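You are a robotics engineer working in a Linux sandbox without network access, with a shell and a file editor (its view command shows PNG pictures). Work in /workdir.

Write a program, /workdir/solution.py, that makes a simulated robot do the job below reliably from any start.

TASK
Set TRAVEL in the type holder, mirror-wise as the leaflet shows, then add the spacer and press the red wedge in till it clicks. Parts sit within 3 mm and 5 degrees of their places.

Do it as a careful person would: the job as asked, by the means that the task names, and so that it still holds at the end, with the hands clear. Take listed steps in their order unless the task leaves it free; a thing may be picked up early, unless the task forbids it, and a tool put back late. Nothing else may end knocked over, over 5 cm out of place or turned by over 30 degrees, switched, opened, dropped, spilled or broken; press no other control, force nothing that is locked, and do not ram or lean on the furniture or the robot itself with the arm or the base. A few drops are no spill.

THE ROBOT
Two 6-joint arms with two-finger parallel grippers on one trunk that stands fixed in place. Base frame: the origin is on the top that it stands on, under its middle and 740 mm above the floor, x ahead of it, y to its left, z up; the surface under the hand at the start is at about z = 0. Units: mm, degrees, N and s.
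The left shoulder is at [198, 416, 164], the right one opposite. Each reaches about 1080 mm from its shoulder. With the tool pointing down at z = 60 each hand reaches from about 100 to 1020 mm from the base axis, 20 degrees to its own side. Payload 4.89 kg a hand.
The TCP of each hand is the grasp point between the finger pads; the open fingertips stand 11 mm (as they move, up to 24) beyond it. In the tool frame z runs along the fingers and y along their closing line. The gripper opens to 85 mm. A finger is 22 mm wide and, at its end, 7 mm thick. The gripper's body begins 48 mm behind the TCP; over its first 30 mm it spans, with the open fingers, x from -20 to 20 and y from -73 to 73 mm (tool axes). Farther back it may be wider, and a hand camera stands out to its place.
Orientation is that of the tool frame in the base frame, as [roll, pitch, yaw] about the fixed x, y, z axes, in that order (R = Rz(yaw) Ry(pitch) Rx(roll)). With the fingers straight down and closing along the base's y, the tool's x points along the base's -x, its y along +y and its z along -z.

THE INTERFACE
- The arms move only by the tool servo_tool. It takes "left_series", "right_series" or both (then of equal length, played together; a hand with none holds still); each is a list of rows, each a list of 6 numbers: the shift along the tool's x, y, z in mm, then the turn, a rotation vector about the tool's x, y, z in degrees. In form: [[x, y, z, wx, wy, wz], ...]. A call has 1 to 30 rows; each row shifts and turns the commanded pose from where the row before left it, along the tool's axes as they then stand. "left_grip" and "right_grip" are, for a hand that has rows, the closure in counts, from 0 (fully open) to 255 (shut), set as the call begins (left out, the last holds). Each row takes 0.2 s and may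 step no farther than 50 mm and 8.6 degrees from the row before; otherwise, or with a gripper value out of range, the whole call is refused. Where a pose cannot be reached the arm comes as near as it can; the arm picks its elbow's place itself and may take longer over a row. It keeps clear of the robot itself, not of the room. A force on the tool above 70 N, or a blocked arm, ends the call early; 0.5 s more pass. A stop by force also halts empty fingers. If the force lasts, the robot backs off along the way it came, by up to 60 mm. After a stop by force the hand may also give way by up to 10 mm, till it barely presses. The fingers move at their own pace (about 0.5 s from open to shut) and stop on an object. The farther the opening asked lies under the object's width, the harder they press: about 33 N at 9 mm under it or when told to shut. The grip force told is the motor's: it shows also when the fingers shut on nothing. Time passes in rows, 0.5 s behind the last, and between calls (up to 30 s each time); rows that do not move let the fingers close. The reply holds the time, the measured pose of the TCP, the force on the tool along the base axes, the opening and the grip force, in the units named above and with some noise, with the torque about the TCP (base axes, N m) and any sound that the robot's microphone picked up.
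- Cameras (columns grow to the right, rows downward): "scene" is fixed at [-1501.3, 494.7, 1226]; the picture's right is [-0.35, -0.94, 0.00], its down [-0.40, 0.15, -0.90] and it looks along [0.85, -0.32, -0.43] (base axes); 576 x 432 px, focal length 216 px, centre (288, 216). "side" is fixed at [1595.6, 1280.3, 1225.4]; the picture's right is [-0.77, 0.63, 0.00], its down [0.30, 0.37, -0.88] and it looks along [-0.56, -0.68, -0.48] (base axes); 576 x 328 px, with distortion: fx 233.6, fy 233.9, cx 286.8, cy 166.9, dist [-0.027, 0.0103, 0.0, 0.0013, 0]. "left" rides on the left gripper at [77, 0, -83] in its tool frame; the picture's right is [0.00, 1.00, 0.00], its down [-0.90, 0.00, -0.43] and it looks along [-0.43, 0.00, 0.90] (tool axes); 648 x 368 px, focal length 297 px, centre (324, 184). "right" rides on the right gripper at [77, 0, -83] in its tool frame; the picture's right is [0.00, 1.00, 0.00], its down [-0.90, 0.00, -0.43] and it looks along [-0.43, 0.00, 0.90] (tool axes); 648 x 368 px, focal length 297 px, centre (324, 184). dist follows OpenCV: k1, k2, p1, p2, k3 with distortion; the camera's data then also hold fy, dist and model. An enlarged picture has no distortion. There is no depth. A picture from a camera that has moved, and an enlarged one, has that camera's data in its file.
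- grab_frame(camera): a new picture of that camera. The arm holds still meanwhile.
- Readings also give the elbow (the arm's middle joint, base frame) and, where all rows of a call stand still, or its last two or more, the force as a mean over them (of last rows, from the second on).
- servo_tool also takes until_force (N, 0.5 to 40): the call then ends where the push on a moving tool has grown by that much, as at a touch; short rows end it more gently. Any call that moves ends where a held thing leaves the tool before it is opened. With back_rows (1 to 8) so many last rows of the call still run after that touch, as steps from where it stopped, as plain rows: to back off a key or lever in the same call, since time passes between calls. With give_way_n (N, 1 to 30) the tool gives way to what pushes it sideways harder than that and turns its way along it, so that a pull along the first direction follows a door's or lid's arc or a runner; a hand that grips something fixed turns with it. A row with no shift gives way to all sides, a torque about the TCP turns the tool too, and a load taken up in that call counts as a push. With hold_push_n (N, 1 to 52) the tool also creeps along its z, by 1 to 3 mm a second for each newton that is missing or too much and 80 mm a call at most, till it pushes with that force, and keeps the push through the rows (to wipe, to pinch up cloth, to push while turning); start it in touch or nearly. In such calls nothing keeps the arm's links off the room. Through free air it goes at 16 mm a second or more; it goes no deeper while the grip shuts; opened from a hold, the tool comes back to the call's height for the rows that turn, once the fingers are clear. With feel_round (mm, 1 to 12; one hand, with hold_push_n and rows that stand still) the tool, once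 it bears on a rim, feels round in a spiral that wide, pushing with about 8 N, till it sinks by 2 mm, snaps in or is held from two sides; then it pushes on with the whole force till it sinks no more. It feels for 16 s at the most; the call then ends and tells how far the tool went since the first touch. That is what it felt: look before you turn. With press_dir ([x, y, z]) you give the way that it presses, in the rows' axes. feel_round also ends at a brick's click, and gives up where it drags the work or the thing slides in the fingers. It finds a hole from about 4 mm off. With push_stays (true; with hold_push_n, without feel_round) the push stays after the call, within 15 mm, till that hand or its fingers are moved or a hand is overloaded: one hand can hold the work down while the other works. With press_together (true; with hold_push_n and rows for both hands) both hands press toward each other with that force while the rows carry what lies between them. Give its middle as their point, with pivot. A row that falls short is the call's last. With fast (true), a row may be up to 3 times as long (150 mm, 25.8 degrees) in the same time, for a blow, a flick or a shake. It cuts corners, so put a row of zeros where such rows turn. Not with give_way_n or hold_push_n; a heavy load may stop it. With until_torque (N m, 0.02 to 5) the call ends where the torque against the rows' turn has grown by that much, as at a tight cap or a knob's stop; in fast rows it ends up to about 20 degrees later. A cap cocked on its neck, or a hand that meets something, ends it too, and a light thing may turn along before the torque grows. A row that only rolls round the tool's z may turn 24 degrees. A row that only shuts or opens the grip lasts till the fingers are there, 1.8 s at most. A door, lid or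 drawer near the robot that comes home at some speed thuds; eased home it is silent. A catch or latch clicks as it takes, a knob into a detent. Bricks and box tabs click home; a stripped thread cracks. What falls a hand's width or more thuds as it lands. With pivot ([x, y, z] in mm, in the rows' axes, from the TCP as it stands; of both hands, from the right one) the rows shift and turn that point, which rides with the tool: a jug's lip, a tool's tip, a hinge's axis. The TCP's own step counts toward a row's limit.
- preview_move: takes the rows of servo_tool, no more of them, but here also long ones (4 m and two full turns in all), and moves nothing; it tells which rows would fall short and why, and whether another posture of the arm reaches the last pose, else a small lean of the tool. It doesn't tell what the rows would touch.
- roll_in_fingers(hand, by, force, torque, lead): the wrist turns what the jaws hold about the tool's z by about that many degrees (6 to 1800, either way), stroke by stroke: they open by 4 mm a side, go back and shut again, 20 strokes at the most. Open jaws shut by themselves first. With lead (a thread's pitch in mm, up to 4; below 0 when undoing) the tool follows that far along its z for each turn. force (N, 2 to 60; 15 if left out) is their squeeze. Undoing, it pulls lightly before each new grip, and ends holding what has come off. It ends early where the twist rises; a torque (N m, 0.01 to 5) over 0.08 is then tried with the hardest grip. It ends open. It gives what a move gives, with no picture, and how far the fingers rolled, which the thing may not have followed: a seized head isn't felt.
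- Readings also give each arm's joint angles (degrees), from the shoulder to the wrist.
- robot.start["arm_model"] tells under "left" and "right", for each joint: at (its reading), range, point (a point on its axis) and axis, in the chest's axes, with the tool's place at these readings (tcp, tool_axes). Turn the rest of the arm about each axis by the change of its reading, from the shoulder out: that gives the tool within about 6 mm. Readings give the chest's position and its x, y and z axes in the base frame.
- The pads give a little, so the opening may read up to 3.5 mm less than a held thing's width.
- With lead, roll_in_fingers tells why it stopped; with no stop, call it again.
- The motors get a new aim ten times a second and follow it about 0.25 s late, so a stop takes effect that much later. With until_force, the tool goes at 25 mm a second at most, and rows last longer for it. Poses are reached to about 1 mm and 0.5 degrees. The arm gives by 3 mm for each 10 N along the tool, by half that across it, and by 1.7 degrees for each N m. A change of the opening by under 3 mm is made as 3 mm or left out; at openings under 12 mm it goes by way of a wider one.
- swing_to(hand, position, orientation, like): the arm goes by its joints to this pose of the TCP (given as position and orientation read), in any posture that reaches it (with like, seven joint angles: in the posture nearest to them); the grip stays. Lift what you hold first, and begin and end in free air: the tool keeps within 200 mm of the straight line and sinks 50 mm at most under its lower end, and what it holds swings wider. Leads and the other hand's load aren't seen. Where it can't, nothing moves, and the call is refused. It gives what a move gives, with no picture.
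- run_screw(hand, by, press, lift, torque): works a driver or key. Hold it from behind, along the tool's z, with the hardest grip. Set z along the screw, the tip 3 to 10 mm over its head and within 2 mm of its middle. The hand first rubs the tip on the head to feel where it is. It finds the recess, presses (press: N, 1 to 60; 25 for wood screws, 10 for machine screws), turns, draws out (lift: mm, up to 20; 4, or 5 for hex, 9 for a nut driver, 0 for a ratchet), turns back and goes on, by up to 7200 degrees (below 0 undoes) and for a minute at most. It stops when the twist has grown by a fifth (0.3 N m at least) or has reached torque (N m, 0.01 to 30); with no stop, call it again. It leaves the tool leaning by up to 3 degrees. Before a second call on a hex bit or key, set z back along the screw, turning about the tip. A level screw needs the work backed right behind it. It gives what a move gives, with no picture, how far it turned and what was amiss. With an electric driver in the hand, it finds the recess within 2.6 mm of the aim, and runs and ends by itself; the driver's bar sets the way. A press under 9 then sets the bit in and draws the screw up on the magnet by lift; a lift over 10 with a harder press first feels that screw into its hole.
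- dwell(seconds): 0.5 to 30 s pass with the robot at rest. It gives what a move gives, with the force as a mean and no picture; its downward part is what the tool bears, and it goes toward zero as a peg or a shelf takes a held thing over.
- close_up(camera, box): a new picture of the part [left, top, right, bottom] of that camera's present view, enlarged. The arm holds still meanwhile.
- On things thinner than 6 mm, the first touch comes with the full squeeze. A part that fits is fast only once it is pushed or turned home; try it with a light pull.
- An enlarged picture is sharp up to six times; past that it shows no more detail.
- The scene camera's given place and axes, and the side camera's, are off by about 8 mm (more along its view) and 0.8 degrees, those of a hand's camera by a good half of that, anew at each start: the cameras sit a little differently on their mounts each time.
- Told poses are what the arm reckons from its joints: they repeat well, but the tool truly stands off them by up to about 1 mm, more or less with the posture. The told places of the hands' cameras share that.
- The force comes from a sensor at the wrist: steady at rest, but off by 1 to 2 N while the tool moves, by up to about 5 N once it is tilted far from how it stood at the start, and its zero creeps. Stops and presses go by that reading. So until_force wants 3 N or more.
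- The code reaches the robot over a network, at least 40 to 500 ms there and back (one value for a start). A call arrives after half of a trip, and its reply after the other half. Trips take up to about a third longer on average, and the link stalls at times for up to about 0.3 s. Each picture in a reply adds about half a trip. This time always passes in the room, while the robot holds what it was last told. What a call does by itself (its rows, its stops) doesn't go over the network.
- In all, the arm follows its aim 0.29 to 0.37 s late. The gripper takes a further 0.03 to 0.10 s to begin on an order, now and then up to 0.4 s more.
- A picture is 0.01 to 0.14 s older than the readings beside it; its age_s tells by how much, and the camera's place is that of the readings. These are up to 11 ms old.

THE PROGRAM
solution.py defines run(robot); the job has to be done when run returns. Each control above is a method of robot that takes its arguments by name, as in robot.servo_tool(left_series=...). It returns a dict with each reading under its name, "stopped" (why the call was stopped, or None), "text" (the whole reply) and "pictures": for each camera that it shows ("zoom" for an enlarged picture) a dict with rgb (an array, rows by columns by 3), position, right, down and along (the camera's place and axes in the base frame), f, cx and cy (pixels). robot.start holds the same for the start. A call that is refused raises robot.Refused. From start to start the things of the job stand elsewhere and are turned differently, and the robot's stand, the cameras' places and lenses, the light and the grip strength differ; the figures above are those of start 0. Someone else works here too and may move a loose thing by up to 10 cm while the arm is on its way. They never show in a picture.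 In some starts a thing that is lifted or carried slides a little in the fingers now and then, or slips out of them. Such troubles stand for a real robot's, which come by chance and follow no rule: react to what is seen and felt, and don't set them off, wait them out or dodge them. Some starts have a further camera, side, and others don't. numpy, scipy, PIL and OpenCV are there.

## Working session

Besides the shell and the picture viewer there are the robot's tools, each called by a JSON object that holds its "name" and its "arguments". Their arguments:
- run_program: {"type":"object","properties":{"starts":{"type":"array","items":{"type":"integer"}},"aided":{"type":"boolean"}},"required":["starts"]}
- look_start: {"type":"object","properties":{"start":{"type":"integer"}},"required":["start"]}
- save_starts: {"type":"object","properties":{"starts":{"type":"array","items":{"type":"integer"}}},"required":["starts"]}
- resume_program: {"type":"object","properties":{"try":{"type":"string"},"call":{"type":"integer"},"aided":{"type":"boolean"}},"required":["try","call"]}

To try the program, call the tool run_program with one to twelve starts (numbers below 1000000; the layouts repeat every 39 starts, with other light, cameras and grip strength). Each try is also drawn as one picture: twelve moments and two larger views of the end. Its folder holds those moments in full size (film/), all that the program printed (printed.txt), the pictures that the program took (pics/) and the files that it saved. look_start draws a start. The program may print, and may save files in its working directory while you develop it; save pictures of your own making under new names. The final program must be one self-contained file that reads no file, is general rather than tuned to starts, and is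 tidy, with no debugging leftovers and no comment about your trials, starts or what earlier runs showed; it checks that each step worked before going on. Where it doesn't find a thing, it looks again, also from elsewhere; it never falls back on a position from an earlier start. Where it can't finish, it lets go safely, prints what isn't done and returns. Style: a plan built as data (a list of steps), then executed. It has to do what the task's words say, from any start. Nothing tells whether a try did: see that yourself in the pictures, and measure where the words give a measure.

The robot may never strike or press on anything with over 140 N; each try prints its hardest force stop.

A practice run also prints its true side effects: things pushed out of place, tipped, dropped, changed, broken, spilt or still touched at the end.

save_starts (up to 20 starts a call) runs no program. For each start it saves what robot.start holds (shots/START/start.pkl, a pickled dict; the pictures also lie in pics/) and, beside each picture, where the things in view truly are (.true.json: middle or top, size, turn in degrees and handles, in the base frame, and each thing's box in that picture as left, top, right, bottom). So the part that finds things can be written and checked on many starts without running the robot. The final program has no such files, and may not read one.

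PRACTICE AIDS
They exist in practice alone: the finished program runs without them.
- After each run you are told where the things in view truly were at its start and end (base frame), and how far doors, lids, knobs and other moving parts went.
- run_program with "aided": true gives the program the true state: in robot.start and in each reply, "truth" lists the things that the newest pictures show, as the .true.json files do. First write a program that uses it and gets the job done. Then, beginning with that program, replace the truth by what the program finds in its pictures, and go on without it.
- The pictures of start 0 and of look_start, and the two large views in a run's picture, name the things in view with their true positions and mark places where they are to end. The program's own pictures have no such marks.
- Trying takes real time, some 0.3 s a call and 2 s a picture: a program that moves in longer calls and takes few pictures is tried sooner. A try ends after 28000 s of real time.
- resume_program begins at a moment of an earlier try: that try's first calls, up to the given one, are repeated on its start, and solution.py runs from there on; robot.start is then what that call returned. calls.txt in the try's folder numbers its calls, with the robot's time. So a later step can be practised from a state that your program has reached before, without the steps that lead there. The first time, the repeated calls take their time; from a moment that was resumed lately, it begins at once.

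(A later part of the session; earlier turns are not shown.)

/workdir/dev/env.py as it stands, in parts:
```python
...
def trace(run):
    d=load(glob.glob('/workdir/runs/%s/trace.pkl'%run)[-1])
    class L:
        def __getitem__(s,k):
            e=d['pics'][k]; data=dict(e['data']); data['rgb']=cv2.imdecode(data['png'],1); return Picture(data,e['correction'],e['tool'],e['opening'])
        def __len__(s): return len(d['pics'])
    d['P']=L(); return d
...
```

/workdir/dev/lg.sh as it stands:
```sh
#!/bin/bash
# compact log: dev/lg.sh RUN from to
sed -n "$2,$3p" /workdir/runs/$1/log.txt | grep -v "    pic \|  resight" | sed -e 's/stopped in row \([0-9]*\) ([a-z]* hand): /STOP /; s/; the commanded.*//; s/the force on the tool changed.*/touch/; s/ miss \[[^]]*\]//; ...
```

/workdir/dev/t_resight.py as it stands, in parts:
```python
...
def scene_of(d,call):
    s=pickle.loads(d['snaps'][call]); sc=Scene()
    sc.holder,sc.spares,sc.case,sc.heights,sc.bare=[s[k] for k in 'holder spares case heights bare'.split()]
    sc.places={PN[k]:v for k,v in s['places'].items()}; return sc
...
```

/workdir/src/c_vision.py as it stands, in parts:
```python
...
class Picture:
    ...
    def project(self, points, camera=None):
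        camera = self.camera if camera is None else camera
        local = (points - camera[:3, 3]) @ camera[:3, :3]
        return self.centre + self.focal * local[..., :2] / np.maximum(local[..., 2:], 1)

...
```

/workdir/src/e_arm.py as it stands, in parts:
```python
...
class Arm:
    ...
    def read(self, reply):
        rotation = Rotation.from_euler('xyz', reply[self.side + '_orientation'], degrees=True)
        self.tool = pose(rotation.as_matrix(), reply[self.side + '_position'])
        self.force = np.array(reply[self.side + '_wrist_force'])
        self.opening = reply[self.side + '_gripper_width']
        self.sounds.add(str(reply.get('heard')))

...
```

```bash
cd /workdir && dev/lg.sh 028_start24 280 396 | grep -v "confirms" | head -70; sed -n 293,600p runs/028_start24/log.txt | grep "confirms" | cut -c1-140 | head -30
```

```text
 172.4 send left 3 -> [219.1 587.8 66.1][180 -15.1 -171.6] F [0.2 0 1.2] w 25.2 
 173.3 send left 6 {'uf': 5} -> [218.9 588.4 36.7][-180 -15 -172.1] F [0.9 0.4 1 ] w 25.2 
 174.1 send left 1 open 4.350000000000001 -> [218.9 588.4 36.7][-180 -15 -172.1] F [1.2 0.4 1.2] w 16.4 
 175.6 send left 6 -> [219.6 587.9 86.2][-180 -15 -172.1] F [0.6 -0.3 -0.2] w 16.4 
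 175.6 put_down R G([0 -5.5 31.5][180 -15 90] w16 c15) [130 220 0.3][0 0 0]
 176.8 send left 30 -> [219.8 588.2 270.3][179.8 -14.9 -171.6] F [0.5 0.4 -0.1] w 4.5 STOP the held thing left the tool
 176.8 TROUBLE set the R STOP the held thing left the tool
 176.8 STEP recover call 118
 176.8 recover 
 176.8 lose R [219.8 588.2 270.3] [213.7 587.39 4.98]
 177.4 send left 1 open 23.35 -> [219.7 588.4 270.5][-180 -15 -171.6] F [0.6 0.4 0.1] w 23.1 {'thud'}
 177.9 send left 1 -> [219.7 588.4 270.5][-180 -15 -171.6] F [0.3 0.4 0.3] w 23.1 {'thud'}
 177.9 STEP set the R call 120
 177.9 advance R
 177.9 check_row 1
 179.4 send left 12 open 85.0 -> [235.8 411.4 229.1][179.8 -25.9 119.9] F [0.2 -0.2 0.7] w 85.0 {'thud'}
 180.0 find R [[219.8 588.2 10.26],[213.7 587.39 10.26]]
 182.9 send left 30 open 85.0 -> [270.3 499.3 207.2][179.9 16 -59.8] F [-0.1 -0.6 0.7] w 85.0 {'thud'}
 183.3 send left 1 open 85.0 -> [270.9 499.9 175.6][179.9 16 -59.8] F [-0.5 -0.3 1.1] w 85.0 {'thud'}
 185.6 hints pic56 R -> [[0.67,[255.22 597.83 11.33]],[0.00,[214.62 721.78 17.06]]]
 185.6 inspect R [255.22 597.83 11.33]
 188.5 send left 30 open 85.0 -> [202.2 615.1 175.8][-170.9 4.1 -175 ] F [0.5 -0.4 0.5] w 85.0 {'thud'}
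 189.7 send left 10 open 85.0 -> [166.8 648.9 176.7][180 15.9 149.8] F [0.6 -0.1 -0.1] w 85.0 {'thud'}
 192.9 send left 23 open 85.0 -> [228.7 552.3 199 ][179.9 0.1 -119.9] F [0.2 -0.2 0.1] w 85.0 {'thud'}
 196.0 send left 22 open 85.0 -> [226.5 614.4 203.6][-179.8 -25.7 -30 ] F [0.2 -0.4 -1.2] w 85.0 {'thud'}
 199.2 send left 23 open 85.0 -> [259.9 605.5 108.8][179.7 0 59.8] F [0.2 -0.3 0.6] w 85.0 {'thud'}
 209.3 send left 5 open 85.0 -> [246.5 633.3 197.4][-179.8 0.2 60.3] F [1 -0.1 -0.5] w 85.0 {'thud'}
 212.1 hints pic67 R -> [[0.96,[220.37 609.98 8.58]],[0.65,[256.16 591.41 11.33]],[0.00,[121.28 734.42 17.06]]]
 212.1 inspect R [220.37 609.98 8.58]
 215.1 send left 30 open 85.0 -> [179.7 655 184.6][-173.8 -6.5 -91.2] F [0.7 -0.1 -0.2] w 85.0 {'thud'}
 217.3 send left 24 open 85.0 -> [131.9 662.2 174.5][180 16.1 149.9] F [1.1 -0.3 -0.5] w 85.0 {'thud'}
 220.0 send left 14 open 85.0 -> [249.6 593.2 200 ][-179.8 -25.8 150.1] F [-0.5 0.2 0.7] w 85.0 {'thud'}
 223.7 send left 30 open 85.0 -> [230.4 606.8 299.8][179.3 2.5 -20.7] F [0.7 -0.8 0.6] w 85.0 {'thud'}
 224.7 send left 9 open 85.0 -> [229.9 609.9 106.6][179.7 0.2 0.1] F [0.8 0.3 0.3] w 85.0 {'thud'}
 227.5 send left 18 open 85.0 -> [271.8 699 175.1][179.8 16.1 59.7] F [1 0.5 0 ] w 85.0 {'thud'}
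 238.4 next_move -> [left,[228.9 603.3 13.6][-48.8 -90 0 ],G([20.7 -3.1 4.7][-90 -63.8 90 ] w26 c59),[323.2 344.7 8.4][-18.8 -90 0 ]]
 238.4 pick R [228.9 603.3 13.6][-48.8 -90 0 ] G([20.7 -3.1 4.7][-90 -63.8 90 ] w26 c59)
 244.3 send left 30 open 33.860748682733025 -> [243.9 651.3 300 ][176.4 -7.5 -88.7] F [0.6 0.3 -0.4] w 33.9 {'thud'}
 246.9 send left 30 open 33.860748682733025 -> [223.8 603.8 264.7][-180 -0.1 105.1] F [0.5 -0.1 0.6] w 33.9 {'thud'}
 247.6 send left 5 open 33.860748682733025 -> [223.3 604.2 84.7][180 0 105.1] F [0.6 -0.3 0.2] w 33.9 {'thud'}
 249.0 send left 3 -> [223.4 604.8 64.4][-180 -0.1 105.1] F [0.8 -0.5 -0.1] w 33.9 {'thud'}
 249.9 send left 7 {'uf': 5} -> [223.4 604.9 49.8][179.9 -0.1 105.1] F [1.2 0.3 1.1] w 33.9 STOP touch
 249.9 lose R [229.2 603.12 13.42]
 249.9 TROUBLE set the R the fingers met something on the way down
 249.9 STEP recover call 164
 249.9 recover 
 250.9 send left 5 -> [223.1 604.5 110.7][180 -0.2 105.1] F [0.7 -0.5 -0.3] w 33.9 {'thud'}
 250.9 STEP set the R call 165
 250.9 advance R
 250.9 find R [[229.2 603.12 10.26]]
 253.5 send left 30 open 85.0 -> [229.5 550.8 197.3][179.9 0.1 -90.1] F [0.8 0 -0.6] w 84.7 {'thud'}
 254.1 send left 1 open 85.0 -> [229.7 550.9 197.2][179.9 0.1 -90.1] F [0.5 0 -0.5] w 84.7 {'thud'}
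 256.7 hints pic79 R -> [[0.88,[221.48 614.34 8.58]],[0.64,[257.76 596.05 11.37]],[0.33,[147.12 541.03 17.06]]]
 256.7 inspect R [221.48 614.34 8.58]
 259.3 send left 29 open 85.0 -> [133.1 665.5 173.6][-179.9 16 150.2] F [0.9 0 -0.7] w 84.7 {'thud'}
 261.6 send left 13 open 85.0 -> [238.1 585.2 200.4][179.8 -25.3 120 ] F [-0.5 -0.3 0.6] w 84.7 {'thud'}
 264.7 send left 23 open 85.0 -> [221.4 561.6 196.2][180 -0.1 -90 ] F [0.2 0 -0.2] w 84.7 {'thud'}
 267.4 send left 18 open 85.0 -> [230.6 614.1 106.8][180 -0.3 0.1] F [1 0 -0.1] w 84.7 {'thud'}
 281.0 next_move -> [left,[228.9 603.3 13.7][-131.4 90 0 ],G([-20.7 3.1 4.7][-90 -63.6 -90 ] w26 c60),[323.2 344.7 8.4][-161.4 90 0 ]]
 281.0 pick R [228.9 603.3 13.7][-131.4 90 0 ] G([-20.7 3.1 4.7][-90 -63.6 -90 ] w26 c60)
 288.0 send left 30 open 33.889220421262735 -> [225.8 607.7 92.4][-179.7 0 -171.9] F [1 0 0.3] w 33.9 {'thud'}
 289.6 send left 15 open 33.889220421262735 -> [223.3 604.3 85.4][-179.9 0.2 105.1] F [1.1 0.2 0.1] w 33.9 {'thud'}
 290.8 send left 3 -> [223.3 604.5 64.6][-179.9 0.2 105.2] F [0.6 -0.2 0.5] w 33.9 {'thud'}
 291.9 send left 7 {'uf': 5} -> [223.6 605 49.7][179.6 -0.1 104.7] F [0.7 0.1 0.9] w 33.9 STOP touch
 291.9 lose R [229.2 603.22 13.52]
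 291.9 TROUBLE set the R the fingers met something on the way down
 180.0      confirms pic55 T Fit([219.7 390.8  26.3][  0.    0.  -89.8] 0.94 71) leg 0.87 True [-0.43  0.14  0.01  0.    0.   -0.02]
 206.4      confirms pic60 R Fit([256.8 593.3   5.5][0.  0.  8.2] 0.68 192) leg 0.04 False 
 206.4      confirms pic62 R Fit([256.8 593.3   5.5][0.  0.  8.2] 0.68 192) leg 0.05 False 
 206.4      confirms pic64 R Fit([256.8 593.3   5.5][0.  0.  8.2] 0.68 192) leg 0.04 False 
 206.4      confirms pic66 R Fit([256.8 593.3   5.5][0.  0.  8.2] 0.68 192) leg 0.03 False 
 230.8      confirms pic71 R Fit([228.9 603.3  13.6][-48.8 -90.    0. ] 0.92 265) leg 0.00 True 
 248.3      confirms pic78 R Fit([229.2 603.1  13.4][-48.7 -90.    0. ] 0.94 59) leg 0.00 True 
 248.3      confirms pic78 R Fit([229.2 603.1  13.4][-48.7 -90.    0. ] 0.94 59) leg 0.00 True 
 271.1      confirms pic83 R Fit([228.9 603.3  13.7][-131.4   90.     0. ] 0.95 300) leg 0.00 True 
 290.2      confirms pic90 R Fit([229.2 603.2  13.5][-131.3   90.     0. ] 0.97 61) leg 0.01 True 
 290.2      confirms pic90 R Fit([229.2 603.2  13.5][-131.3   90.     0. ] 0.97 61) leg 0.01 True 
 313.0      confirms pic95 R Fit([228.7 603.2  13.8][-131.2   90.     0. ] 0.92 283) leg 0.00 True 
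 329.9      confirms pic102 R Fit([228.6 603.1  13.6][-131.1   90.     0. ] 0.80 52) leg 0.00 True 
 351.5      confirms pic108 R Fit([228.9 603.3  14.1][-48.5 -90.    0. ] 0.96 307) leg 0.00 True 
 367.1      confirms pic115 R Fit([228.5 603.1  13.9][-48.8 -90.    0. ] 0.77 48) leg 0.00 True 
 401.4      confirms pic124 R Fit([228.9 603.2  13.5][-131.7   90.     0. ] 0.94 286) leg 0.00 True 
 432.1      confirms pic131 R Fit([228.3 605.   13.4][-131.4   90.     0. ] 0.72 45) leg 0.00 True 
 486.1      confirms pic140 R Fit([228.9 603.4  13.4][-131.5   90.     0. ] 0.94 274) leg 0.00 True 
 521.8      confirms pic147 R Fit([228.1 605.5  13.3][-131.4   90.     0. ] 0.86 84) leg 0.00 True 
 538.2      confirms pic149 R Fit([319.9 341.2   8.4][-118.8   90.     0. ] 0.95 77) leg 0.00 True 
 538.2      confirms pic149 R Fit([319.9 341.2   8.4][-118.8   90.     0. ] 0.95 77) leg 0.00 True 
```

```bash
cd /workdir && dev/lg.sh 028_start24 505 531; sed -n 335,360p runs/028_start24/log.txt | grep " pic "; sed -n 505,520p runs/028_start24/log.txt | grep " pic "; sed -n 594,612p runs/028_start24/log.txt | grep " pic "
```

```text
 416.2 next_move -> [right,[228.9 603.2 13.5][-131.7 90 0 ],G([-18.4 3.7 -7 ][16.3 43.8 11.5] w22 c46),[320 340 8.4][-131.7 90 0 ]]
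 424.4 send left 30 -> [-283.6 714.9 372.9][-179.9 -0.4 -26.6] F [0.4 0.3 0 ] w 85.0 {'thud'}
 425.1 send left 2 -> [-299.6 699.2 380 ][-179.9 0.1 -29.8] F [1.3 -0.3 -0.2] w 85.0 {'thud'}
 425.1 pick R [228.9 603.2 13.5][-131.7 90 0 ] G([-18.4 3.7 -7 ][16.3 43.8 11.5] w22 c46)
 429.8 send right 30 open 29.514296400729428 -> [245.1 356.8 281.7][172.8 36.5 -86.1] F [1 2.6 0.7] w 30.1 
 431.2 send right 13 open 29.514296400729428 -> [231.3 595.6 81.8][180 44.7 -60.3] F [0.6 3.1 1.1] w 30.1 
 432.1 confirms pic131 R Fit([228.3 605 13.4][-131.4 90 0 ] 0.72 45) leg 0.00 True 
 432.8 send right 2 -> [230.2 597.3 62.3][180 44.7 -60.3] F [0.5 3.2 0.6] w 30.1 
 434.1 send right 7 {'uf': 5} -> [230.9 598.4 36.1][179.8 45.2 -60.4] F [0.7 3.5 1.8] w 30.1 STOP touch
 434.1 lose R [228.29 605.04 13.38]
 434.1 TROUBLE set the R the fingers met something on the way down
 434.1 STEP recover call 265
 434.1 recover 
 435.1 send right 5 -> [230.5 597.8 110.4][179.9 45.1 -60.3] F [0.8 3.7 -0.3] w 30.1 
 435.1 STEP set the R call 266
 435.1 advance R
 435.1 find R [[228.29 605.04 10.26]]
 435.9 send right 8 open 85.0 -> [236.2 595.9 107.8][179.8 44.5 -60.9] F [13.5 9.8 -7.8] w 82.9 
 436.4 send right 1 -> [234 596.7 108.5][179.8 45.2 -60 ] F [20.8 8.3 -10.7] w 82.2 
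 437.2 send right 8 open 85.0 -> [251 563.3 122.9][176.6 31.5 -74.7] F [10.6 0.9 2.9] w 84.7 STOP the force on the tool passed its limit at 75 N (the readings are from after the stop) (hand 
 437.2 TROUBLE set the R STOP the force on the tool passed its limit at 75 N (the readings are from after the stop) (hand on the other arm)
 437.2 STEP recover call 269
 437.2 recover 
 437.6 send right 1 -> [248.7 564 120.5][176.7 31.3 -75 ] F [4.3 -0.3 -0.2] w 75.9 
 437.6 STEP set the R call 270
 220.6    pic 72 f 297
 221.0    pic 73 f 1783
 225.3    pic 74 f 297
 225.7    pic 75 f 1296
 228.1    pic 76 f 297
 228.7    pic 77 f 1781
 248.2    pic 78 f 1144
 431.7    pic 131 f 1119
 551.3    pic 150 f 1303
```

```bash
cd /workdir && cat > /tmp/t12.py <<'EOF'
exec(open('/workdir/dev/t_resight.py').read().split("if __name__")[0])
d=trace('028_start24'); ims=[]
sc=scene_of(d,165)
for k in (73,75,78,150):
    p=d['P'][k]; im=p.rgb.copy()
    for h in sc.spares:
        px=p.project(h).round().astype(np.int32); cv2.polylines(im,[cv2.convexHull(px)],True,(0,255,255),1)
    ims.append(im)
m(ims,2)
print([h.mean(0).round(1) for h in sc.spares])
EOF
python /tmp/t12.py; dev/lg.sh 028_start24 594 612
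```

```text
[array([201.7, 670.4,  17.1]), array([165.3, 620.6,  17.1]), array([250.2, 635. ,  17.1]), array([207.5, 629.4,  17. ]), array([171.1, 579.4,  17.1])]
 538.2 STEP set the R call 316
 538.2 advance R
 543.3 next_move -> [right,[319.9 341.2 8.4][-118.8 90 0 ],G([-21.2 0 20 ][180 -90 0] w17 c9),[331 340 8.4][-180 90 0]]
 543.3 pick R [319.9 341.2 8.4][-118.8 90 0 ] G([-21.2 0 20 ][180 -90 0] w17 c9)
 549.0 send right 30 open 25.0 -> [316.8 363 219.9][176.5 -7.8 151.8] F [0.7 0.7 0.4] w 24.8 
 550.7 send right 10 open 25.0 -> [310.8 358.7 80 ][179.9 -0.1 118.9] F [0.4 -0.1 0.5] w 24.8 
 551.6 confirms pic150 R Fit([320.5 339.3 8.2][-118.8 90 0 ] 0.82 80) leg 0.00 True 
 552.8 send right 2 -> [310.6 356.6 59.5][179.8 -0.1 118.9] F [0.2 0.1 0 ] w 24.8 
 554.0 send right 7 {'uf': 5} -> [310.8 356.6 29.5][179.8 -0.1 118.9] F [-0.4 -0.1 0.4] w 24.8 
 554.7 send right 1 open 5.0 -> [310.9 356.6 29.4][-179.7 0.2 118.9] F [0.7 -0.2 0.3] w 3.8 
 554.7 TROUBLE set the R the fingers are 3.8 mm apart: the part is not squarely between them
 554.7 STEP recover call 322
 554.7 recover 
 554.7 lose R [310.9 356.6 29.4] [320.5 339.29 8.2 ]
 555.4 send right 1 open 24.0 -> [310.9 356.6 29.4][-179.7 0.2 118.9] F [1 -0.3 0.3] w 24.1 
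 556.5 send right 6 -> [311 357 110.4][-179.7 0.2 118.9] F [0.5 -0.2 -0.5] w 24.1 
 556.5 STEP set the R call 324
```

View /tmp/m0.png

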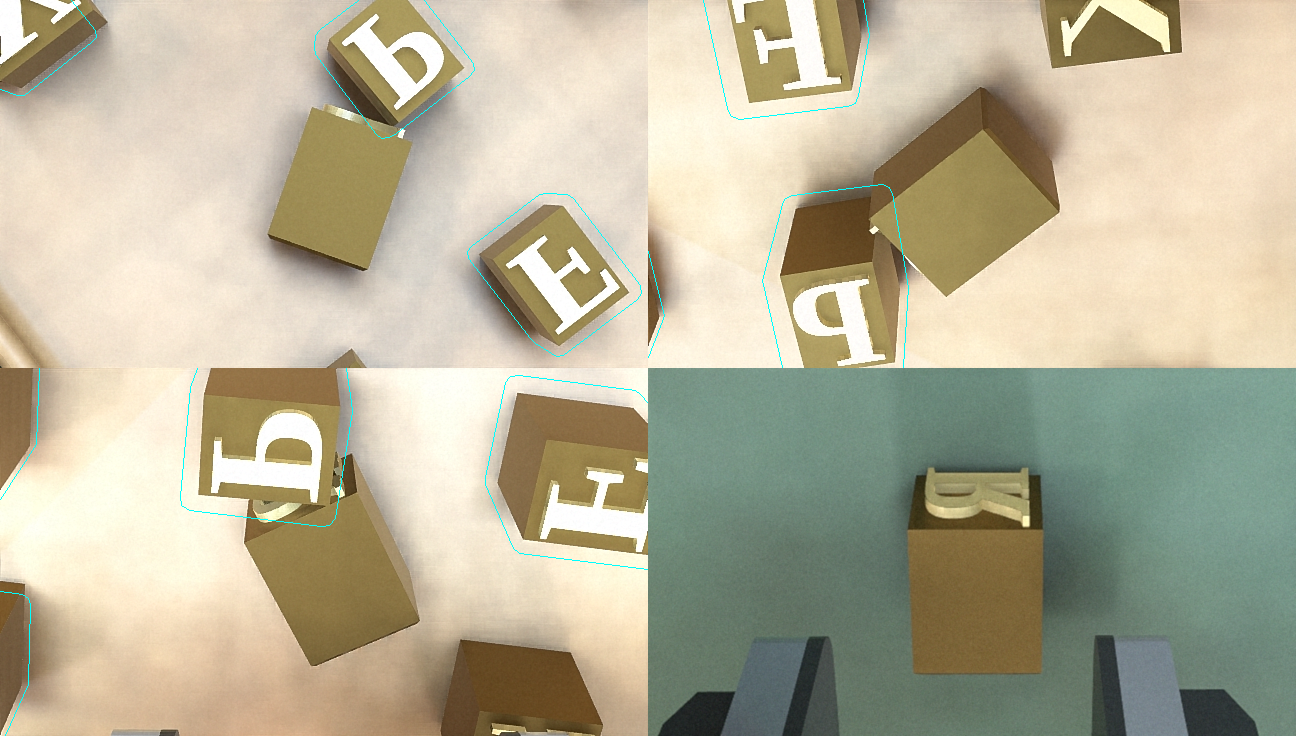

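```bash
cd /workdir && grep -n "TROUBLE\|next_move" runs/028_start27/log.txt | cut -c1-230 | sed 's/  */ /g'; n=$(grep -n "TROUBLE.*blocked" runs/028_start27/log.txt | head -1 | cut -d: -f1); dev/lg.sh 028_start27 $((n-32)) $((n+60)) | grep -v confirms
```

```text
163: 90.1 next_move -> [left,[158.4 765.6 5.1][ 0. 0. -88.7],G([ 0. 5.5 31.4][180. 15. 90.] w15 c15),[170. 230. 0.2][ 0. 0. 150.]]
191: 116.1 next_move -> [right,[170. 229.7 0. ][ 0. 0. 149.7],G([-4. 0. 37.2][180. 0. 180.] w17 c0),None]
274: 164.1 next_move -> [left,[204. 640.4 5.1][ 0. 0. 91.4],G([ 0. -5.5 31.5][180. -15. 90.] w16 c15),[170. 230. 0.3][0. 0. 0.]]
303: 185.0 next_move -> [right,[169.5 230.8 0.3][ 0. 0. -0.],G([-3.5 0. 37.2][180. 0. 180.] w17 c0),None]
317: 197.8 TROUBLE set the R stopped in row 4 (right hand): the held thing left the tool; the commanded pose is now the measured one
346: 219.9 next_move -> [right,[171.3 264. 8.9][ 90. -0. 163.1],G([ 0. 21.2 11. ][90. 90. 0.] w16 c0),[170. 241. 8.8][90. 0. 0.]]
374: 238.0 next_move -> [left,[169.8 242.2 8.8][90. 0. -0.1],G([ 0. 17.1 28.1][180. 45. 90.] w16 c45),[160. 300. 0.3][ 0. 0. 150.]]
401: 258.7 next_move -> [right,[160.4 300.5 0.1][ 0. 0. -29.7],G([-3.5 0. 37.2][180. 0. 0.] w17 c0),None]
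414: 270.9 TROUBLE set the R stopped in row 6 (right hand): the held thing left the tool; the commanded pose is now the measured one
445: 290.0 next_move -> [right,[157.4 294.3 0.2][ 0. 0. -28.2],G([-3.5 0. 37.2][180. 0. 0.] w17 c0),None]
476: 310.3 next_move -> [left,[244.4 767.2 5.2][ 0. 0. 91.2],G([ 0. 10.6 29.3][180. 30. 90.] w17 c30),[160. 300. 0.3][ 0. 0. 180.]]
505: 335.7 next_move -> [right,[160.7 300.6 -0. ][ 0. 0. 179.9],G([-3.2 0. 37.2][180. 0. 180.] w17 c0),None]
537: 361.3 next_move -> [left,[159.3 723.4 5.1][ 0. 0. -88.4],G([ 0. 10.6 29.3][180. 30. 90.] w16 c30),[160. 300. 0.3][ 0. 0. 180.]]
546: 368.6 TROUBLE set the V it is no longer where it was
574: 390.8 next_move -> [left,[169. 752.9 5.4][ 0. 0. -84.6],G([ 0. 0. 32.2][180. 0. -90.] w16 c0),[370. 640. 0.3][ 0. 0. -90.]]
601: 407.1 next_move -> [left,[370. 640.5 0.2][ 0. 0. -90.1],G([-7.1 0. 38.1][180. 10. 180.] w17 c10),None]
629: 425.1 next_move -> [left,[245.2 725.2 5.1][ 0. 0. -88.7],G([ 0. 0. 32.1][180. 0. -90.] w15 c0),[370. 640. 0.3][ 0. 0. -90.]]
640: 431.9 TROUBLE set the E stopped in row 6 (left hand): the held thing left the tool; the commanded pose is now the measured one
669: 460.0 next_move -> [left,[243.7 726.2 13.6][-88.8 0.2 -89.5],G([ 0. -17.1 28.1][180. -45. 90.] w15 c45),[160. 300. 0.3][0. 0. 0.]]
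696: 489.6 next_move -> [right,[160.3 301.2 0.3][ 0. 0. -0.3],G([-1.8 0. 38.2][180. 10. 0.] w17 c10),None]
712: 506.1 TROUBLE set the E stopped in row 7 (right hand): the held thing left the tool; the commanded pose is now the measured one
752: 532.7 next_move -> [right,[261.7 313.7 9.3][-90. 0. 101.4],G([ 0. -18.8 32.2][180. -60. 90.] w15 c74),[160. 300. 0.3][ 0. 0. 60.]]
777: 553.1 next_move -> [right,[159.8 300.5 0.3][ 0. 0. 60.6],G([ 0. 0. 32.1][180. 0. -90.] w15 c0),[160. 300. 0.3][0. 0. 0.]]
801: 571.5 next_move -> [right,[160.1 299.7 0.2][ 0. 0. -0.],G([-1.8 0. 38.2][180. -10. 180.] w17 c10),None]
829: 593.0 next_move -> [left,[201.4 766.4 5.1][0. 0. 1.3],G([-7.6 0. 38.3][180. 10. 180.] w17 c10),None]
860: 621.7 next_move -> [right,[208.9 381.7 0.7][ 0. 0. 76.8],G([-22.6 0. 25.5][180. 45. 180.] w17 c57),[350. 300. 0.3][0. 0. 0.]]
887: 647.4 next_move -> [left,[349.3 301.2 0.4][ 0. 0. -0.4],G([-5.5 0. 37.2][180. 0. 180.] w17 c0),None]
902: 665.6 TROUBLE set the spacer stopped in row 20 (left hand): the held thing left the tool; the commanded pose is now the measured one
945: 720.0 next_move -> [left,[318.8 465.6 6.3][ 0.3 70.3 -93.8],G([-22.8 0. 18.1][-109.7 0. -90.1] w23 c39),[350. 300. 6.][ 0.3 70.3 -93.8]]
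955: 740.3 TROUBLE set the spacer the fingers are 0.0 mm apart: the part is not squarely between them
997: 789.6 next_move -> [left,[323.9 492.1 6.3][99.1 90. 0. ],G([-21.1 -0. 10. ][-90. 0. -90.] w20 c0),[350. 300. 6.3][99.1 90. 0. ]]
1022: 831.0 next_move -> [right,[349.9 300.6 6.6][99. 90. 0.],G([-21.1 0. 10. ][-90. 0. -90.] w20 c0),[160. 250. 6.3][-0. 90. 0.]]
1050: 866.5 next_move -> [right,[161.2 251.7 6.4][-0.3 90. 0. ],G([-21.1 0. 10. ][-90. 0. -90.] w20 c0),[160. 250. 6.3][-0. 90. 0.]]
1074: 887.5 next_move -> [right,[160.6 250.4 6.3][-0.1 90. 0. ],G([-21.1 0. 10. ][-90. 0. -90.] w20 c0),[160. 250. 6.3][-0. 90. 0.]]
1098: 907.3 next_move -> [right,[160.8 250. 6.3][ 0. 90. 0.],G([-21.1 0. 10. ][-90. 0. -90.] w20 c0),[160. 250. 6.3][-0. 90. 0.]]
1122: 927.0 next_move -> [right,[160.7 250. 6.3][ 0. 90. 0.],G([-21.1 0. 10. ][-90. 0. -90.] w20 c0),[160. 250. 6.3][-0. 90. 0.]]
1146: 948.6 next_move -> [right,[160.6 249.3 6.2][-0.2 90. 0. ],G([-21.1 0. 10. ][-90. 0. -90.] w20 c0),[160. 250. 6.3][-0. 90. 0.]]
1170: 969.7 next_move -> [right,[160.7 249.8 6.3][ 0. 90. 0.],G([-21.1 0. 10. ][-90. 0. -90.] w20 c0),[160. 250. 6.3][-0. 90. 0.]]
1194: 991.9 next_move -> [right,[160.5 250.1 6.4][-0.1 90. 0. ],G([-21.1 0. 10. ][-90. 0. -90.] w20 c0),[160. 250. 6.3][-0. 90. 0.]]
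1218:1012.7 next_move -> [right,[160.9 249.4 6.3][-0.2 90. 0. ],G([-21.1 0. 10. ][-90. 0. -90.] w20 c0),[160. 250. 6.3][-0. 90. 0.]]
1242:1034.9 next_move -> [right,[160.4 249. 6.3][-0.3 90. 0. ],G([-21.1 0. 10. ][-90. 0. -90.] w20 c0),[160. 250. 6.3][-0. 90. 0.]]
1266:1057.8 next_move -> [right,[160.5 250.2 6.3][-0.2 90. 0. ],G([-21.1 0. 10. ][-90. 0. -90.] w20 c0),[160. 250. 6.3][-0. 90. 0.]]
1276:1065.3 TROUBLE set the spacer stopped in row 6 (right hand): the held thing left the tool; the commanded pose is now the measured one
1308:1097.3 next_move -> [right,[180.9 235.8 6.6][ 7.5 -90. 0. ],G([21.1 0. 10. ][-90. 0. 90.] w20 c0),[180. 250. 6.3][ 0. -90. 0.]]
1332:1116.3 next_move -> [right,[179.5 250.1 6.3][ 0.1 -90. 0. ],G([19.6 0. 29.6][180. 45. 0.] w17 c55),[160. 320. 0.3][ 0. 0. -90.]]
1349:1137.4 TROUBLE set the spacer stopped in row 9 (right hand): the arm was blocked (forearm on something outside); the commanded pose is now the measured one
1360:1149.5 TROUBLE recover stopped in row 6 (right hand): the arm was blocked (forearm on something outside); the commanded pose is now the measured one
1370:1156.4 TROUBLE recover stopped in row 7 (right hand): the arm was blocked (forearm on something outside); the commanded pose is now the measured one
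1388:1167.3 next_move -> [right,[144.1 329.6 6.4][119.9 -90. 0. ],G([19.6 0. 29.6][180. 45. 0.] w17 c55),[160. 320. 0.3][ 0. 0. -90.]]
1404:1182.8 TROUBLE set the spacer stopped in row 10 (right hand): the arm was blocked (forearm on something outside); the commanded pose is now the measured one
1422:1196.4 next_move -> [right,[159.3 319.6 6.4][120.4 -90. 0. ],G([19.6 0. 29.6][180. 45. 0.] w17 c55),[160. 320. 0.3][ 0. 0. -60.]]
1447:1214.6 next_move -> [right,[158.7 322.6 0.4][ 0. 0. -59.4],G([-1.1 0. 38.3][180. 20. 0.] w17 c27),None]
1492:1240.4 next_move -> [right,[328.2 442.3 2. ][ 0. -77.1 -178.2],G([23.2 0. 11.2][180. 77.1 0. ] w17 c5),[180.7 250. 2. ][ 0. -77.1 0. ]]
1518:1263.4 next_move -> [right,[180.9 249.9 1.8][ -0. -77.1 0.1],G([17.9 0. 33.4][180. 38.5 0. ] w17 c39),[160. 320. 0.3][0. 0. 0.]]
1542:1277.0 next_move -> [right,[160.2 320. -0. ][0. 0. 0.4],G([-0.5 0. 38.2][180. -20. 180.] w17 c20),None]
1108.0 send right 6 -> [171.6 234.6 77.5][-179.9 0 97.9] F [-0.9 -0.3 -0.8] w 20.5 
1108.0 put_down spacer G([21.1 0 10 ][-90 0 90] w20 c0) [180 250 6.3][0 -90 0]
1109.1 send right 4 -> [170.5 249.7 77.3][180 0 90.1] F [-0.7 0 -0.5] w 20.5 
1109.8 held pic232 spacer 0.98 [-0.86 0.1 -0.77 -0 -0 0.15]
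1111.3 send right 3 -> [169.3 250 43.4][-180 0 89.6] F [-1.2 -0.8 -0.2] w 20.5 
1113.6 send right 10 {'uf': 4} -> [169.3 250.1 28.1][180 0 90.1] F [-0.9 -0.4 1 ] w 20.5 STOP touch
1113.6 release spacer G([21.1 0 10.8][-90 0 90] w20 c0) [180 250 6.3][0 -90 0]
1114.4 send right 1 open 27.0 -> [169.4 250.1 28.1][180 0 90.1] F [-1 -0.3 0.6] w 27.4 
1115.2 send right 4 -> [169.3 249.7 78.2][180 0 90.1] F [-1.4 -0.2 -0.3] w 27.4 
1115.8 STEP set the spacer call 709
1115.8 advance spacer
1116.3 next_move -> [right,[179.5 250.1 6.3][0.1 -90 0 ],G([19.6 0 29.6][180 45 0] w17 c55),[160 320 0.3][0 0 -90]]
1116.3 pick spacer [179.5 250.1 6.3][0.1 -90 0 ] G([19.6 0 29.6][180 45 0] w17 c55)
1119.8 send right 30 open 25.0 -> [162.8 247.7 76.2][-149.7 -3.5 -88.4] F [0.6 -1.1 -0.3] w 24.3 
1121.6 send right 15 open 25.0 -> [150.4 250 75.9][-179.7 -45.1 -0.3] F [1 -1.3 0 ] w 24.3 
1122.9 send right 2 -> [149.6 249.4 55.6][-179.7 -45.1 -0.4] F [0.8 -0.7 0.1] w 24.3 
1123.8 send right 6 {'uf': 5} -> [149.6 249.6 26.6][-179.7 -45.1 -0.4] F [1.4 -1 0.3] w 24.3 
1124.7 send right 1 open 5.0 -> [149.6 249.6 26.8][179.3 -45.1 0.3] F [1.9 -1.3 0.7] w 16.7 
1126.3 send right 6 -> [149.3 249.4 75.7][179.9 -44.7 0.4] F [1.3 -1.2 -0.5] w 16.7 
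1126.3 put_down spacer G([19.6 0 29.6][180 45 0] w17 c55) [160 320 0.3][0 0 -90]
1132.2 send right 29 -> [160.3 299.9 79.5][179.8 45 -89.9] F [-4.6 1.5 1.8] w 16.7 
1132.9 held pic235 spacer 0.94 [-0 -0.66 -0.28 0 0.63 -0 ]
1134.1 send right 3 -> [160.7 300.6 45.8][-179.8 45.1 -89.9] F [-4.3 1.2 2.2] w 16.7 
1137.4 send right 10 {'uf': 4} -> [164.5 303 56 ][-179.2 45.9 -89.5] F [-4 1.8 1.4] w 16.7 STOP the arm was blocked (forearm on something outside)
1137.4 TROUBLE set the spacer STOP the arm was blocked (forearm on something outside)
1137.4 STEP recover call 720
1137.4 recover 
1138.7 send right 4 -> [164.6 303.1 110.7][-179.2 46 -89.4] F [-4.2 1.4 1.8] w 16.7 
1138.8 put_down spacer G([19.6 0.7 29.6][180 45 0] w17 c55) [150 330 6.3][90.1 -90 0 ]
1144.3 send right 30 -> [149.9 300.2 78.5][168.4 -44.1 106.3] F [-4.4 1.4 1.8] w 16.7 
1145.4 send right 3 -> [148.7 299.7 76.5][180 -45.1 89.9] F [-4.5 1.4 1.3] w 16.7 
1146.0 held pic236 spacer 0.89 [1.68 -0.35 -1.06 -0 0.73 -0 ]
1147.3 send right 3 -> [149.5 300.7 44.3][179.8 -45.3 90 ] F [-4.2 1.2 2 ] w 16.7 
1149.5 send right 10 {'uf': 4} -> [149.7 304.6 46.9][179.2 -46.1 90.6] F [-4.5 1.3 1.6] w 16.7 STOP the arm was blocked (forearm on something outside)
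1149.5 TROUBLE recover STOP the arm was blocked (forearm on something outside)
1149.5 STEP recover call 726
1149.5 recover 
1151.2 send right 5 -> [149.3 303.5 108.7][179.3 -46 90.5] F [-4.4 1.6 1.6] w 16.7 
1151.2 put_down spacer G([19.6 1 29.6][180 45 0] w17 c55) [150 330 6.3][90.1 -90 0 ]
1152.2 send right 3 -> [148.6 300 74.7][179.8 -44.9 90.1] F [-4.4 1.4 2 ] w 16.7 
1152.8 held pic237 spacer 0.92 [2.06 0.15 -1.32 0 2.03 -0 ]
1154.1 send right 3 -> [149.2 301 42.1][179.8 -45 90.1] F [-4.2 1.6 1.9] w 16.7 
1156.4 send right 10 {'uf': 4} -> [150 304.4 45 ][179.4 -45.9 90.5] F [-4.4 1.1 1.4] w 16.7 STOP the arm was blocked (forearm on something outside)
1156.4 TROUBLE recover STOP the arm was blocked (forearm on something outside)
1156.4 STEP recover call 731
1156.4 recover 
1158.5 send right 5 -> [150.1 303.6 108.6][179.5 -45.7 90.4] F [-4.4 1.2 1.7] w 16.7 
1158.6 put_down spacer G([19.6 0.9 29.6][180 45 0] w17 c55) [145 328.6 6.3][120.1 -90 0 ]
1160.6 send right 8 -> [159.1 302.3 75.1][-179.9 -45 119.9] F [-5.1 1.8 1.7] w 16.7 
1161.3 held pic238 spacer 0.92 [1.55 -0.05 -0.97 -0 1.9 -0 ]
1162.4 send right 3 -> [159.1 302.2 41.2][-179.9 -45 119.9] F [-5 1.6 1.3] w 16.7 
1164.5 send right 10 {'uf': 4} -> [159 302.6 28 ][-179.9 -45 119.9] F [-4.5 1.7 2.4] w 16.7 STOP touch
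1164.5 release spacer G([19.6 0.9 29.6][180 45 0] w17 c55) [145 328.6 6.3][120.1 -90 0 ]
1165.3 send right 1 open 24.0 -> [158.9 302.6 27.9][-179.9 -45 119.9] F [-4.8 1.7 1.8] w 23.6 
1166.1 send right 4 -> [159 302.5 77.3][-179.9 -45 119.9] F [-5 1.6 1.3] w 23.6 
1166.8 STEP set the spacer call 739
1166.8 advance spacer
1167.3 next_move -> [right,[144.1 329.6 6.4][119.9 -90 0 ],G([19.6 0 29.6][180 45 0] w17 c55),[160 320 0.3][0 0 -90]]
1167.3 pick spacer [144.1 329.6 6.4][119.9 -90 0 ] G([19.6 0 29.6][180 45 0] w17 c55)
1168.2 send right 3 open 25.0 -> [158.9 303.9 76.5][-179.9 -45 119.9] F [-4.6 1.8 1.5] w 23.6 
1169.6 send right 3 -> [158.8 304 56.1][-179.9 -45 119.9] F [-5.1 1.7 1.8] w 23.6 
1170.8 send right 7 {'uf': 5} -> [158.8 304 26.2][-179.9 -45 119.9] F [-4.4 1.5 2.1] w 23.6 
1171.6 send right 1 open 5.0 -> [158.8 303.9 26.3][-179.9 -45.1 119.9] F [-4.2 1.7 2.2] w 17.1 
1173.2 send right 6 -> [158.6 303.8 75.9][-179.9 -45 119.9] F [-4.7 1.6 1.2] w 17.1 
1173.2 put_down spacer G([19.6 0 29.6][180 45 0] w17 c55) [160 320 0.3][0 0 -90]
1177.8 send right 27 -> [160.5 300.9 80 ][-179.6 45.1 -89.9] F [-4.2 1.7 1.3] w 17.1 
1178.5 held pic241 spacer 0.84 [-0.02 -0.3 0.74 -0 0.5 -0 ]
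1179.6 send right 3 -> [159.9 300.4 45.9][-179.7 45.2 -89.9] F [-4.3 1.3 1.6] w 17.1 
1182.8 send right 10 {'uf': 4} -> [164.6 301.8 53.5][-179.6 45.6 -89.9] F [-3.9 1.5 1.5] w 17.1 STOP the arm was blocked (forearm on something outside)
1182.8 TROUBLE set the spacer STOP the arm was blocked (forearm on something outside)
1182.8 STEP recover call 749
1182.8 recover 
1184.5 send right 4 -> [164.7 301.4 110.5][-179.6 45.6 -89.9] F [-3.7 1.8 1.7] w 17.1 
1184.5 put_down spacer G([19.6 0.3 29.6][180 45 0] w17 c55) [160 320 6.3][119.8 -90 0 ]
1189.6 send right 27 -> [175 293.6 75.7][180 -45.2 119.7] F [-4.5 1.8 1.3] w 17.1 
```

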